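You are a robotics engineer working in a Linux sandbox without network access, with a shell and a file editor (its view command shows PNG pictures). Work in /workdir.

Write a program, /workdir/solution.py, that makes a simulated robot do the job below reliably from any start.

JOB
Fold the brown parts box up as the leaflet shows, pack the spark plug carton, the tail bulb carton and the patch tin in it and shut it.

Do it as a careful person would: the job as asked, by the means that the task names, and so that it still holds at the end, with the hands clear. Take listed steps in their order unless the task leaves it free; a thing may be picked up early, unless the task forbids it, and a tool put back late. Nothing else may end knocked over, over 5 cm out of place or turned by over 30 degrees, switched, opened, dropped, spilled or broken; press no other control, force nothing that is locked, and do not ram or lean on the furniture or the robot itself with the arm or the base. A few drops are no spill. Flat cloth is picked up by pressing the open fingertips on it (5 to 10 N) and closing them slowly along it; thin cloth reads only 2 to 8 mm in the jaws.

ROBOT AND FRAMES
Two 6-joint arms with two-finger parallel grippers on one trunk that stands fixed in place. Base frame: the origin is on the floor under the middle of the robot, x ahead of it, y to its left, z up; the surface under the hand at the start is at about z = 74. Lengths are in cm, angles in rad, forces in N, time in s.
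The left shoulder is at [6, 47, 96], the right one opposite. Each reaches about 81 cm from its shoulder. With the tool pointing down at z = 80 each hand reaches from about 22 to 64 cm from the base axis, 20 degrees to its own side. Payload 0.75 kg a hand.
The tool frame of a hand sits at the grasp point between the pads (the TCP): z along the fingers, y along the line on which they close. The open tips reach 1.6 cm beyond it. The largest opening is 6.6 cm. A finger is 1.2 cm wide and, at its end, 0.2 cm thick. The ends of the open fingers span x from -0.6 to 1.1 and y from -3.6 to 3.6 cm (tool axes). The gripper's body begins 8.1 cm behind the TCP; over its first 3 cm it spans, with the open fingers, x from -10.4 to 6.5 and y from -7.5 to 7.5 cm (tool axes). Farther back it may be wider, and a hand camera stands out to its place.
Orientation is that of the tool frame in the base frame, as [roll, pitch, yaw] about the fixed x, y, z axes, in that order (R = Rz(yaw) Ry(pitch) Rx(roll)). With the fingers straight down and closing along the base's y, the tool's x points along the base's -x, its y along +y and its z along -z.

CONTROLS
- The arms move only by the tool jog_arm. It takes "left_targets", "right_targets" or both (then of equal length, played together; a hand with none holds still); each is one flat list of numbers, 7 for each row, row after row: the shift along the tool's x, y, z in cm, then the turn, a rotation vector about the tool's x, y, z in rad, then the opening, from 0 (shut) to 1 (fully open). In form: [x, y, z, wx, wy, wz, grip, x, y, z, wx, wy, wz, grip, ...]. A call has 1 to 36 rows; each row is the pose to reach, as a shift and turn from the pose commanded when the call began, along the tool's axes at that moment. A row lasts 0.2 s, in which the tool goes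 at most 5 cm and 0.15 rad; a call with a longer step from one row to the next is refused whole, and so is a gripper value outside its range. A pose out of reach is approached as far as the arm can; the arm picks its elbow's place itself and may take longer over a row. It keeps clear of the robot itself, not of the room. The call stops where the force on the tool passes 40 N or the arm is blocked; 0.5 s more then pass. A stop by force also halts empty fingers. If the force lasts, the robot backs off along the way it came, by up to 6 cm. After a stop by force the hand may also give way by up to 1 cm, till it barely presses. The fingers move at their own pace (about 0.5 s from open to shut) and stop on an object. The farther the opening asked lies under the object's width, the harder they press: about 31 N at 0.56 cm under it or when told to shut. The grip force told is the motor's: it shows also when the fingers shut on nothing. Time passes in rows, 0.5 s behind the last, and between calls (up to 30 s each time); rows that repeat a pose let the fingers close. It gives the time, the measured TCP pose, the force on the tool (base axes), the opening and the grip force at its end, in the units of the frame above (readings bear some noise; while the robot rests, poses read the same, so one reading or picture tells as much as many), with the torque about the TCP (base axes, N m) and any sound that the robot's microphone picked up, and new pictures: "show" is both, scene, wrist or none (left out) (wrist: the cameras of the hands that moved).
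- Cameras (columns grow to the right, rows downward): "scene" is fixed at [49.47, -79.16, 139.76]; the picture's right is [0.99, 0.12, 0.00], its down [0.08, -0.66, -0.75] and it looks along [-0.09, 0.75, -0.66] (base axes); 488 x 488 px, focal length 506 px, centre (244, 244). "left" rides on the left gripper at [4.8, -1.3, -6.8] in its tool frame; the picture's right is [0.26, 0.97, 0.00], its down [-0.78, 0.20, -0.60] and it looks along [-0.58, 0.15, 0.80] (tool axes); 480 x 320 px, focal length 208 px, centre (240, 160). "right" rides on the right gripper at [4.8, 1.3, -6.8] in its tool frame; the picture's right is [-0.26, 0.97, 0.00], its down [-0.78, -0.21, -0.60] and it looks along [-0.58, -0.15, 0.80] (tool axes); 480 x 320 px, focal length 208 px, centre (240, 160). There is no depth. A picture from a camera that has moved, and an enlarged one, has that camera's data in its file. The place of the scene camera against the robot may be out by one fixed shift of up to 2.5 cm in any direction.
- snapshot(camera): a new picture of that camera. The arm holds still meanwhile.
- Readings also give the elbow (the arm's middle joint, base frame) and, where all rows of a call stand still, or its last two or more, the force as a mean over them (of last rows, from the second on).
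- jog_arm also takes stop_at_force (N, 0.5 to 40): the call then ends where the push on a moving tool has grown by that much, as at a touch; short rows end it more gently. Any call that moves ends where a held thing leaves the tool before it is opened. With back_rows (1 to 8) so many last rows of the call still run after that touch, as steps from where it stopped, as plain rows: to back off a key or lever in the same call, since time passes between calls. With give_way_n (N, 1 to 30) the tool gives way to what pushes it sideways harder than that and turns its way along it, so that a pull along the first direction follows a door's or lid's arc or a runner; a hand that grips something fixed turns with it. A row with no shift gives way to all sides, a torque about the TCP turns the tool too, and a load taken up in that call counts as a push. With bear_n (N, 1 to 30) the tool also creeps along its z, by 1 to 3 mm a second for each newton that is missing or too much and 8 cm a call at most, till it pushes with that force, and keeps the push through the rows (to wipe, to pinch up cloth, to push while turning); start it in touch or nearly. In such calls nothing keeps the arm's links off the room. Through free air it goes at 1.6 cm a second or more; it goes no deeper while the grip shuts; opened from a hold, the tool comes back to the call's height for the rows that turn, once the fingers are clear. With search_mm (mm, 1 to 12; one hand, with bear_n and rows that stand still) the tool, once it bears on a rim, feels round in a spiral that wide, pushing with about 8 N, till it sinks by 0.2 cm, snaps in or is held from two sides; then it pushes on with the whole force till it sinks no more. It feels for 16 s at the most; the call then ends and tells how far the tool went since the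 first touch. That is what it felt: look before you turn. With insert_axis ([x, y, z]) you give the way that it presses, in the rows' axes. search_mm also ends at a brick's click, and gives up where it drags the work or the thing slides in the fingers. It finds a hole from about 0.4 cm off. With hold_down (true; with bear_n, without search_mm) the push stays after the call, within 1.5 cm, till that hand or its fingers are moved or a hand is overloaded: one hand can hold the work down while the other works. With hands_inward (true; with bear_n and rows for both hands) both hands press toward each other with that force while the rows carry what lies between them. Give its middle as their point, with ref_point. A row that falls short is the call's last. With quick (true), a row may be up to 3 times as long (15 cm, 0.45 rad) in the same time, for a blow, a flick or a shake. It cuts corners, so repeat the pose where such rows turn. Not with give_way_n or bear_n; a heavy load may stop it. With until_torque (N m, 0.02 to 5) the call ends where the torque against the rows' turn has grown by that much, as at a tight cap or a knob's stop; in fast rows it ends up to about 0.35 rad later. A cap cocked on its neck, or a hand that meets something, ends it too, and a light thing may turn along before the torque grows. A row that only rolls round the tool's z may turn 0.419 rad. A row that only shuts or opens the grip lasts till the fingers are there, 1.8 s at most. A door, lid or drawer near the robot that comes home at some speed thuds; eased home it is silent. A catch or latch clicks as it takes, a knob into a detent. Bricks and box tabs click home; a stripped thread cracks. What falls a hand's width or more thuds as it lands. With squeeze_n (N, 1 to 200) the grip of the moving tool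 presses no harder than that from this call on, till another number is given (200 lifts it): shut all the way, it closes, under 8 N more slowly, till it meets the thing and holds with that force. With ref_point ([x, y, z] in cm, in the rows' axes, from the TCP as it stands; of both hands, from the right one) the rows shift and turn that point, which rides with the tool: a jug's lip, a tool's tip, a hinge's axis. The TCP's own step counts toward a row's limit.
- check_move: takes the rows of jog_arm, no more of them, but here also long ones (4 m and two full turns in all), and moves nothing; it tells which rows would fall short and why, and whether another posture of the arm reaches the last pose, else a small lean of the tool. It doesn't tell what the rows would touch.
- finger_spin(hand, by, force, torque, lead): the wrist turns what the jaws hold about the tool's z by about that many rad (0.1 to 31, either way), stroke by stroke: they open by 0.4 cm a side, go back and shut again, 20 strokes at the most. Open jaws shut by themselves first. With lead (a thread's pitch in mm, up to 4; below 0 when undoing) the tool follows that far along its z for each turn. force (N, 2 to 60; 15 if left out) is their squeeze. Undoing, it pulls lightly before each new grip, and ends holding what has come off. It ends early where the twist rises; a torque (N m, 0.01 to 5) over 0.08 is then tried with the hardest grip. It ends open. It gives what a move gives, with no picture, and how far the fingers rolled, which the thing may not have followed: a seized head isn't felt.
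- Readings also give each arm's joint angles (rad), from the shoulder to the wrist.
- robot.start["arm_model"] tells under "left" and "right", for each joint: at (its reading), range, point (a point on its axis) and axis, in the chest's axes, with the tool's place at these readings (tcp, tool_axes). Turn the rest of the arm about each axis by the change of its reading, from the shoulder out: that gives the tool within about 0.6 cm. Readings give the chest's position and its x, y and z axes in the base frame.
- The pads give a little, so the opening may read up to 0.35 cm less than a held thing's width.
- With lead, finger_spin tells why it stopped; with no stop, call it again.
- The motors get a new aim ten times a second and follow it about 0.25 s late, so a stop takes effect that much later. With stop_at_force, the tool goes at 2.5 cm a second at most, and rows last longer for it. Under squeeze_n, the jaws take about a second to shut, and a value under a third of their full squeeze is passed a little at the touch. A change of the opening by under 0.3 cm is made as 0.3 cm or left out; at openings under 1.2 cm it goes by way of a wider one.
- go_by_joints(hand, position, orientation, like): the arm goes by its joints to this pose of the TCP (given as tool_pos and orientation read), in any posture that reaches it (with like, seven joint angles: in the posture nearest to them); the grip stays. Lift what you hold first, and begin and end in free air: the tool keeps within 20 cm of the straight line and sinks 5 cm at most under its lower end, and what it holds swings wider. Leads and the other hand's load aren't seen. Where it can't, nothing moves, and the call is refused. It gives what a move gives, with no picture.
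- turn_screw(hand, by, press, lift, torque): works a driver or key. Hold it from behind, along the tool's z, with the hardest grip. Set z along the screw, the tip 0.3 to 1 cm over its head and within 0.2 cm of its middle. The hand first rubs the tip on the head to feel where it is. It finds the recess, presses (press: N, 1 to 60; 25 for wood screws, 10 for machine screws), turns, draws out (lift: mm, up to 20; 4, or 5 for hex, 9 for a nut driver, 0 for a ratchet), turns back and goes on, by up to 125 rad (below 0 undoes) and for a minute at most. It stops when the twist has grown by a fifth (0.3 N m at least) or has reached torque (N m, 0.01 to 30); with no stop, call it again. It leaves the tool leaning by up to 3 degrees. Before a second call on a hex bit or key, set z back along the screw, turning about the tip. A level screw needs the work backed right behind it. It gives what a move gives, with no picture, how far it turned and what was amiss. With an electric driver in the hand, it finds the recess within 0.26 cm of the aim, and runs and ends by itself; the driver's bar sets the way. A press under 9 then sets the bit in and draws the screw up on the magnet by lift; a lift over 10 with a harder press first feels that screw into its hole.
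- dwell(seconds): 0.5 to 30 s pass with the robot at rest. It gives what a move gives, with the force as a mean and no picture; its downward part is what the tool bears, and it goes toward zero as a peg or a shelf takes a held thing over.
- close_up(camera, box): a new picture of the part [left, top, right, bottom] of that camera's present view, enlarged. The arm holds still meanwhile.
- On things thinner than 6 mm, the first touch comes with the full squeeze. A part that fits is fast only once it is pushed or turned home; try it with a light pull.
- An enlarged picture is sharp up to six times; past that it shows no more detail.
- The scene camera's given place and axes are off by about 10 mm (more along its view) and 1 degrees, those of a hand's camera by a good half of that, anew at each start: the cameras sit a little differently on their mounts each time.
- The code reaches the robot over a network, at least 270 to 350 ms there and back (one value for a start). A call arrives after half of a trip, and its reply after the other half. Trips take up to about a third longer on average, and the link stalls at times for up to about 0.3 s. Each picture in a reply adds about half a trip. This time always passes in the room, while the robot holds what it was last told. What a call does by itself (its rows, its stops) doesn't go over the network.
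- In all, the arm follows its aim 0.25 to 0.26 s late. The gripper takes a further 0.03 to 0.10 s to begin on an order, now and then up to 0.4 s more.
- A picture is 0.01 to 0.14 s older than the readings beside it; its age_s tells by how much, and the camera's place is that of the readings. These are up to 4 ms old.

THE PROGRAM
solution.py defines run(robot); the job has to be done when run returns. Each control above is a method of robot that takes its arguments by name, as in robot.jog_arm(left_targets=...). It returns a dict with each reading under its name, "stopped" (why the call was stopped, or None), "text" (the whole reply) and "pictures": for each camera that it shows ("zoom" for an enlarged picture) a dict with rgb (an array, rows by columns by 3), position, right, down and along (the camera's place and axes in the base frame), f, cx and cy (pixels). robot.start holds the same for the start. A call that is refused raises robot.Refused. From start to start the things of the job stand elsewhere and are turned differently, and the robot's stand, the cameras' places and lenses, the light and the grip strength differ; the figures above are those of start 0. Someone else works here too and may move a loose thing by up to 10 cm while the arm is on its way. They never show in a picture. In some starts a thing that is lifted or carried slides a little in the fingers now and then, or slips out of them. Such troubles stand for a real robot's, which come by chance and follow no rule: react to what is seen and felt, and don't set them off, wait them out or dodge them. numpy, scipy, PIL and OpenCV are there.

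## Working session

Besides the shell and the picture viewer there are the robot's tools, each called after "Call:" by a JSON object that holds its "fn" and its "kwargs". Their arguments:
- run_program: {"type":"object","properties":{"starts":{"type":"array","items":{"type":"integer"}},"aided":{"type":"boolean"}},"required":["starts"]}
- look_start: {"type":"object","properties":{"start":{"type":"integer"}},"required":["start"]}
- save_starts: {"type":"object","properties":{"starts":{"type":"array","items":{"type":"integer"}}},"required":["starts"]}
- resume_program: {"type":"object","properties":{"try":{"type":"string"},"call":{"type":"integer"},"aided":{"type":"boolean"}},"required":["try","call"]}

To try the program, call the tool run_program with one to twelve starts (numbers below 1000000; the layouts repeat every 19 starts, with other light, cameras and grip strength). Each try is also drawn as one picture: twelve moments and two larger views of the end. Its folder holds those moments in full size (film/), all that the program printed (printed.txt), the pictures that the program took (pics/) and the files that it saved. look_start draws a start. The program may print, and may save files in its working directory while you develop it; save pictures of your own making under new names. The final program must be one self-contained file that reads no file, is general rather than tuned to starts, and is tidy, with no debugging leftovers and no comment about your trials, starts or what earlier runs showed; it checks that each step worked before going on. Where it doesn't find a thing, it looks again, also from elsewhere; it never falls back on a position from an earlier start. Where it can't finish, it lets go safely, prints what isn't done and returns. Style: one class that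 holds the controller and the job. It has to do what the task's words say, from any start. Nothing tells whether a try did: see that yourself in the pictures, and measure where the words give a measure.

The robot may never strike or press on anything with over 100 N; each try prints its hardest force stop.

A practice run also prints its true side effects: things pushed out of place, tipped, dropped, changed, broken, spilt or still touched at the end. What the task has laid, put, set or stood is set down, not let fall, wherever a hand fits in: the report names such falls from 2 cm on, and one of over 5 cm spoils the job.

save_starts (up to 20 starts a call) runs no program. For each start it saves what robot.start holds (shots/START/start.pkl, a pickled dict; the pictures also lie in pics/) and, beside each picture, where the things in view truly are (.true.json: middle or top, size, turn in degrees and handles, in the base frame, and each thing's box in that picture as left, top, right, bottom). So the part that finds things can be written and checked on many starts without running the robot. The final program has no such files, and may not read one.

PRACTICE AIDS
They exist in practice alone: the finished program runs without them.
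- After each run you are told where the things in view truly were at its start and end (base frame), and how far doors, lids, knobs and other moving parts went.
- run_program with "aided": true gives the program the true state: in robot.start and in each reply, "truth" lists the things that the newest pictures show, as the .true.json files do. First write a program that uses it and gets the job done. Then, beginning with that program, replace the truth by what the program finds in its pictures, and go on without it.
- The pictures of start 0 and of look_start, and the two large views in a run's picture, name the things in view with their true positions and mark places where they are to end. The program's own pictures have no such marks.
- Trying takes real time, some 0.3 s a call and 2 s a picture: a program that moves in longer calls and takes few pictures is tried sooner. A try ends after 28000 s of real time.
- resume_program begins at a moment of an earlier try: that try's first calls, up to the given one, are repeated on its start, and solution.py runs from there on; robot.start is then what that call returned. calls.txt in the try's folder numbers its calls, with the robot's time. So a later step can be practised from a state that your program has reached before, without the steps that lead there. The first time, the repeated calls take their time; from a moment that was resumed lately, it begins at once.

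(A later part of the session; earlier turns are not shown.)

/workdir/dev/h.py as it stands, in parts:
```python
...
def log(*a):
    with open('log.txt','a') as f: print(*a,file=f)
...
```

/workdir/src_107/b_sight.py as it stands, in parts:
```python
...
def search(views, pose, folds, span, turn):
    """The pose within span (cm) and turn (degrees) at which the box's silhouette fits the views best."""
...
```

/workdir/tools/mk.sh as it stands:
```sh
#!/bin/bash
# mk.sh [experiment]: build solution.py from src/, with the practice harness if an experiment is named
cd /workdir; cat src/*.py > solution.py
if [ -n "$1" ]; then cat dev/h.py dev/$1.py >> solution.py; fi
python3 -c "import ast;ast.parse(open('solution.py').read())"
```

Call:
{"fn": "run_program", "kwargs": {"starts": [716,735,754,773], "aided": true}}

```text
start 716: the program ran to its end; ended at 2160 s after 852 calls; force stops 0; side effects: none; picture: runs/112_start716/film.png
truly, at the start (base frame, cm): brown parts box middle [45.4, 19.5, 74.1], turned 152.0 degrees; spark plug carton middle [53.9, 46.3, 75.2], turned 87.0 degrees; brown parts box inside top [45.3, 19.4, 74.3], turned 152.0 degrees; tail bulb carton middle [39.5, 42.8, 75.3], turned -116.0 degrees; patch tin middle [43.4, -30.0, 75.0], turned -143.0 degrees; brown parts box right lid wing middle [26.1, 6.7, 74.1], turned to 0.0 degrees (shut 90.0, open 0.0); brown parts box lid middle [36.2, 1.9, 74.1], turned to 0.0 degrees (shut 90.0, open 0.0); brown parts box lid flap middle [31.9, -6.3, 74.1], turned to 0.0 degrees (shut 90.0, open 0.0); brown parts box right back ear middle [29.9, 16.2, 74.1], turned to 0.0 degrees (shut 90.0, open 0.0); brown parts box back wall middle [40.7, 10.5, 74.1], turned to -0.0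 degrees (shut 90.0, open 0.0); brown parts box left lid wing middle [45.9, -3.6, 74.1], turned to 0.0 degrees (shut 90.0, open 0.0); brown parts box left back ear middle [51.5, 4.9, 74.1], turned to 0.0 degrees (shut 90.0, open 0.0); brown parts box right side middle [34.6, 25.2, 74.1], turned to 0.0 degrees (shut 90.0, open 0.0); brown parts box right front ear middle [39.3, 34.3, 74.1], turned to -0.0 degrees (shut 90.0, open 0.0); brown parts box inner wall middle [52.8, 33.7, 74.1], turned to -0.0 degrees (shut 90.0, open 0.0); brown parts box wall top middle [51.5, 31.2, 74.1], turned to -0.0 degrees (shut 90.0, open 0.0)
truly, at the end (base frame, cm): brown parts box middle [41.0, -0.2, 74.1], turned 180.0 degrees
truly, parts that move: brown parts box right lid wing turns from 90 (shut) to 0 (open) degrees: 0 at the start, 0 to 160.7 on the way, 95.7 at the end; brown parts box lid turns from 90 (shut) to 0 (open) degrees: 0 at the start, -0.8 to 93.2 on the way, 93.2 at the end; brown parts box lid flap turns from 90 (shut) to 0 (open) degrees: 0 at the start, 0 to 111.3 on the way, 86.8 at the end; brown parts box right back ear turns from 90 (shut) to 0 (open) degrees: 0 at the start, -39 to 151.1 on the way, 89.6 at the end; brown parts box back wall turns from 90 (shut) to 0 (open) degrees: -0 at the start, -1.7 to 90.5 on the way, 89.4 at the end; brown parts box left lid wing turns from 90 (shut) to 0 (open) degrees: 0 at the start, 0 to 157.1 on the way, 91.9 at the end; brown parts box left back ear turns from 90 (shut) to 0 (open) degrees: 0 at the start, -23.7 to 150.4 on the way, 89.6 at the end; brown parts box right side turns from 90 (shut) to 0 (open) degrees: 0 at the start, 0 to 149.5 on the way, 89.9 at the end
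40 calibrate; 54 clear_table; 348 fold_sides; 428 fold_ears; 504 fold_front; 681 fold_lid_flaps; 718 raise_back; 793 pack; 850 shut; END back=89? lid=93? flap=87? nw=96? fw=92? box(41.0,-0.2,180)t0

start 735: the program ran to its end; ended at 1866 s after 740 calls; force stops 0; side effects: none; picture: runs/112_start735/film.png
truly, at the start (base frame, cm): brown parts box middle [45.4, 19.5, 74.1], turned 152.0 degrees; spark plug carton middle [53.9, 46.3, 75.2], turned 87.0 degrees; brown parts box inside top [45.3, 19.4, 74.3], turned 152.0 degrees; tail bulb carton middle [39.5, 42.8, 75.3], turned -116.0 degrees; patch tin middle [43.4, -30.0, 75.0], turned -143.0 degrees; brown parts box right front ear middle [39.3, 34.3, 74.1], turned to -0.0 degrees (shut 90.0, open 0.0); brown parts box lid flap middle [31.9, -6.3, 74.1], turned to 0.0 degrees (shut 90.0, open 0.0); brown parts box right side middle [34.6, 25.2, 74.1], turned to 0.0 degrees (shut 90.0, open 0.0); brown parts box lid middle [36.2, 1.9, 74.1], turned to 0.0 degrees (shut 90.0, open 0.0); brown parts box right lid wing middle [26.1, 6.7, 74.1], turned to 0.0 degrees (shut 90.0, open 0.0); brown parts box front wall middle [50.1, 28.6, 74.1], turned to -0.0 degrees (shut 90.0, open 0.0); brown parts box wall top middle [51.5, 31.2, 74.1], turned to -0.0 degrees (shut 90.0, open 0.0); brown parts box inner wall middle [52.8, 33.7, 74.1], turned to -0.0 degrees (shut 90.0, open 0.0); brown parts box right back ear middle [29.9, 16.2, 74.1], turned to 0.0 degrees (shut 90.0, open 0.0); brown parts box back wall middle [40.7, 10.5, 74.1], turned to -0.0 degrees (shut 90.0, open 0.0); brown parts box left lid wing middle [45.9, -3.6, 74.1], turned to 0.0 degrees (shut 90.0, open 0.0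)
truly, at the end (base frame, cm): brown parts box right back ear middle [33.9, -7.0, 76.7], turned to 89.8 degrees (shut 90.0, open 0.0); brown parts box wall top middle [40.9, 7.6, 79.3], turned to 80.9 degrees (shut 90.0, open 0.0)
truly, parts that move: brown parts box right front ear turns from 90 (shut) to 0 (open) degrees: -0 at the start, -35.7 to 151.6 on the way, 89.6 at the end; brown parts box lid flap turns from 90 (shut) to 0 (open) degrees: 0 at the start, 0 to 109.9 on the way, 90.1 at the end; brown parts box right side turns from 90 (shut) to 0 (open) degrees: 0 at the start, 0 to 148.7 on the way, 89.2 at the end; brown parts box lid turns from 90 (shut) to 0 (open) degrees: 0 at the start, -0.7 to 90.2 on the way, 90.2 at the end; brown parts box right lid wing turns from 90 (shut) to 0 (open) degrees: 0 at the start, 0 to 161.7 on the way, 95.2 at the end; brown parts box front wall turns from 90 (shut) to 0 (open) degrees: -0 at the start, -1.8 to 90.5 on the way, 89.5 at the end; brown parts box wall top turns from 90 (shut) to 0 (open) degrees: -0 at the start, -0.2 to 97.3 on the way, 80.9 at the end; brown parts box inner wall turns from 90 (shut) to 0 (open) degrees: -0 at the start, -1.3 to 108.9 on the way, 98.2 at the end
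40 calibrate; 56 clear_table; 295 fold_sides; 362 fold_ears; 420 fold_front; 555 fold_lid_flaps; 591 raise_back; 680 pack; 738 shut; END back=90? lid=90? flap=90? nw=95? fw=95? box(40.8,0.2,179)t0

start 754: the program ran to its end; ended at 1884 s after 750 calls; force stops 0; side effects: none; picture: runs/112_start754/film.png
truly, at the start (base frame, cm): brown parts box middle [45.4, 19.5, 74.1], turned 152.0 degrees; spark plug carton middle [53.9, 46.3, 75.2], turned 87.0 degrees; brown parts box inside top [45.3, 19.4, 74.3], turned 152.0 degrees; tail bulb carton middle [39.5, 42.8, 75.3], turned -116.0 degrees; patch tin middle [43.4, -30.0, 75.0], turned -143.0 degrees; brown parts box lid middle [36.2, 1.9, 74.1], turned to 0.0 degrees (shut 90.0, open 0.0); brown parts box lid flap middle [31.9, -6.3, 74.1], turned to 0.0 degrees (shut 90.0, open 0.0); brown parts box right front ear middle [39.3, 34.3, 74.1], turned to -0.0 degrees (shut 90.0, open 0.0); brown parts box right lid wing middle [26.1, 6.7, 74.1], turned to 0.0 degrees (shut 90.0, open 0.0); brown parts box back wall middle [40.7, 10.5, 74.1], turned to -0.0 degrees (shut 90.0, open 0.0); brown parts box right side middle [34.6, 25.2, 74.1], turned to 0.0 degrees (shut 90.0, open 0.0); brown parts box left lid wing middle [45.9, -3.6, 74.1], turned to 0.0 degrees (shut 90.0, open 0.0); brown parts box right back ear middle [29.9, 16.2, 74.1], turned to 0.0 degrees (shut 90.0, open 0.0); brown parts box left back ear middle [51.5, 4.9, 74.1], turned to 0.0 degrees (shut 90.0, open 0.0); brown parts box front wall middle [50.1, 28.6, 74.1], turned to -0.0 degrees (shut 90.0, open 0.0); brown parts box wall top middle [51.5, 31.2, 74.1], turned to -0.0 degrees (shut 90.0, open 0.0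)
truly, at the end (base frame, cm): brown parts box middle [41.1, 0.0, 74.1], turned 179.0 degrees; brown parts box wall top middle [41.2, 7.4, 79.3], turned to 80.9 degrees (shut 90.0, open 0.0); brown parts box front wall middle [41.2, 7.7, 76.7], turned to 89.5 degrees (shut 90.0, open 0.0); brown parts box inner wall middle [41.2, 7.0, 76.8], turned to 98.2 degrees (shut 90.0, open 0.0); brown parts box lid flap middle [41.2, 6.7, 76.9], turned to 89.5 degrees (shut 90.0, open 0.0); brown parts box right side middle [31.4, 0.2, 76.7], turned to 89.3 degrees (shut 90.0, open 0.0); brown parts box right lid wing middle [32.0, 0.0, 77.2], turned to 93.6 degrees (shut 90.0, open 0.0); brown parts box lid middle [41.1, -0.4, 79.1], turned to 90.7 degrees (shut 90.0, open 0.0); brown parts box right back ear middle [34.1, -7.2, 76.7], turned to 89.8 degrees (shut 90.0, open 0.0)
truly, parts that move: brown parts box lid turns from 90 (shut) to 0 (open) degrees: 0 at the start, -0.6 to 90.7 on the way, 90.7 at the end; brown parts box lid flap turns from 90 (shut) to 0 (open) degrees: 0 at the start, 0 to 111 on the way, 89.5 at the end; brown parts box right front ear turns from 90 (shut) to 0 (open) degrees: -0 at the start, -23.4 to 151.8 on the way, 89.6 at the end; brown parts box right lid wing turns from 90 (shut) to 0 (open) degrees: 0 at the start, 0 to 160.1 on the way, 93.6 at the end; brown parts box back wall turns from 90 (shut) to 0 (open) degrees: -0 at the start, -2.1 to 90.5 on the way, 90.3 at the end; brown parts box right side turns from 90 (shut) to 0 (open) degrees: 0 at the start, 0 to 144.8 on the way, 89.3 at the end; brown parts box left lid wing turns from 90 (shut) to 0 (open) degrees: 0 at the start, 0 to 160.6 on the way, 94.8 at the end;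 brown parts box right back ear turns from 90 (shut) to 0 (open) degrees: 0 at the start, -23.4 to 151.2 on the way, 89.8 at the end
40 calibrate; 55 clear_table; 265 fold_sides; 346 fold_ears; 438 fold_front; 581 fold_lid_flaps; 618 raise_back; 695 pack; 748 shut; END back=90? lid=91 flap=90 nw=94 fw=95? box(41.1,0.0,179)t0

start 773: the program ran to its end; ended at 1795 s after 714 calls; force stops 0; side effects: none; picture: runs/112_start773/film.png
truly, at the start (base frame, cm): brown parts box middle [45.4, 19.5, 74.1], turned 152.0 degrees; spark plug carton middle [53.9, 46.3, 75.2], turned 87.0 degrees; brown parts box inside top [45.3, 19.4, 74.3], turned 152.0 degrees; tail bulb carton middle [39.6, 42.8, 75.3], turned -116.0 degrees; patch tin middle [43.4, -30.0, 75.0], turned -143.0 degrees; brown parts box lid middle [36.2, 1.9, 74.1], turned to 0.0 degrees (shut 90.0, open 0.0); brown parts box lid flap middle [31.9, -6.3, 74.1], turned to 0.0 degrees (shut 90.0, open 0.0); brown parts box left lid wing middle [45.9, -3.6, 74.1], turned to 0.0 degrees (shut 90.0, open 0.0); brown parts box right lid wing middle [26.1, 6.7, 74.1], turned to 0.0 degrees (shut 90.0, open 0.0); brown parts box back wall middle [40.7, 10.5, 74.1], turned to -0.0 degrees (shut 90.0, open 0.0); brown parts box right front ear middle [39.3, 34.3, 74.1], turned to -0.0 degrees (shut 90.0, open 0.0); brown parts box left back ear middle [51.5, 4.9, 74.1], turned to 0.0 degrees (shut 90.0, open 0.0); brown parts box right back ear middle [29.9, 16.1, 74.1], turned to 0.0 degrees (shut 90.0, open 0.0); brown parts box right side middle [34.6, 25.2, 74.1], turned to 0.0 degrees (shut 90.0, open 0.0); brown parts box wall top middle [51.5, 31.1, 74.1], turned to -0.0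 degrees (shut 90.0, open 0.0); brown parts box front wall middle [50.1, 28.6, 74.1], turned to -0.0 degrees (shut 90.0, open 0.0)
truly, at the end (base frame, cm): brown parts box middle [41.1, 0.0, 74.1], turned 180.0 degrees
truly, parts that move: brown parts box lid turns from 90 (shut) to 0 (open) degrees: 0 at the start, -0.7 to 91.5 on the way, 91.5 at the end; brown parts box lid flap turns from 90 (shut) to 0 (open) degrees: 0 at the start, 0 to 108.7 on the way, 88.7 at the end; brown parts box left lid wing turns from 90 (shut) to 0 (open) degrees: 0 at the start, 0 to 159.8 on the way, 93.6 at the end; brown parts box right lid wing turns from 90 (shut) to 0 (open) degrees: 0 at the start, 0 to 163.2 on the way, 96.8 at the end; brown parts box back wall turns from 90 (shut) to 0 (open) degrees: -0 at the start, -2 to 90.5 on the way, 90 at the end; brown parts box right front ear turns from 90 (shut) to 0 (open) degrees: -0 at the start, -44.8 to 151.9 on the way, 89.6 at the end; brown parts box left back ear turns from 90 (shut) to 0 (open) degrees: 0 at the start, -28.7 to 149.7 on the way, 89.6 at the end; brown parts box right back ear turns from 90 (shut) to 0 (open) degrees: 0 at the start, -44.7 to 151.8 on the way, 89.6 at the end
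40 calibrate; 61 clear_table; 285 fold_sides; 350 fold_ears; 417 fold_front; 543 fold_lid_flaps; 579 raise_back; 655 pack; 712 shut; END back=90? lid=92? flap=89? nw=97? fw=94? box(41.1,0.0,180)t0
```

```bash
cd /workdir; tools/mk.sh; cat > tools/seq.py <<'E'
# seq.py RUNNO : true angle of each creased panel at each look
import glob,re,sys
for r in sorted(glob.glob(f'/workdir/runs/{sys.argv[1]}_*/log.txt')):
    out={}
    for l in open(r):
        m=re.search(r"look \('([a-z ]+)',\)",l)
        if m and m.group(1) in('near side','far side','near wing','far wing','flap','inner'):
            n=m.group(1); s=''.join(w[0] for w in n.split()) if ' ' in n else n
            k=re.search(r'\b'+s+r'=(-?\d+)/(-?\d+)',l); out.setdefault(s,[]).append(int(k.group(2)) if k else 0)
    print(r.split('/')[-2][-3:],' | '.join(f"{k} "+' '.join(map(str,v)) for k,v in out.items()))
E
python3 tools/seq.py 112
```

```text
716 ns 0 0 20 29 37 49 76 76 83 88 | fs 0 5 13 29 43 69 69 83 85 | inner 0 0 -1 -1 0 | nw 0 0 24 46 92 96 | fw 0 0 0 2 26 53 92 | flap 0 26 51
735 ns 0 22 28 40 78 81 88 | fs 0 6 16 27 35 56 81 86 | inner 0 -1 0 | nw 0 30 79 95 | fw 0 25 47 88 95 | flap 0 28 49
754 ns 0 21 32 44 79 86 | fs 0 7 10 26 42 78 85 87 | inner 0 0 0 0 12 | nw 0 27 52 94 | fw 0 26 42 82 95 | flap 0 25 47
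773 ns 0 21 33 39 57 81 89 | fs 0 0 0 20 35 53 52 75 87 | inner 0 -1 -1 | nw 0 28 54 93 97 | fw 0 27 57 94 | flap 0 28 45 57
```

```bash
cd /workdir; tools/mk.sh; cp solution.py sol_113.py; rm -rf src_113; cp -r src src_113; awk 'length>120' solution.py | wc -l; grep -c -E "harness|pickle|truth" solution.py; diff sol_107.py solution.py | wc -l; ls runs | grep -E "start8[0-2][0-9]$" | wc -l
```

```text
0
0
18
0
```

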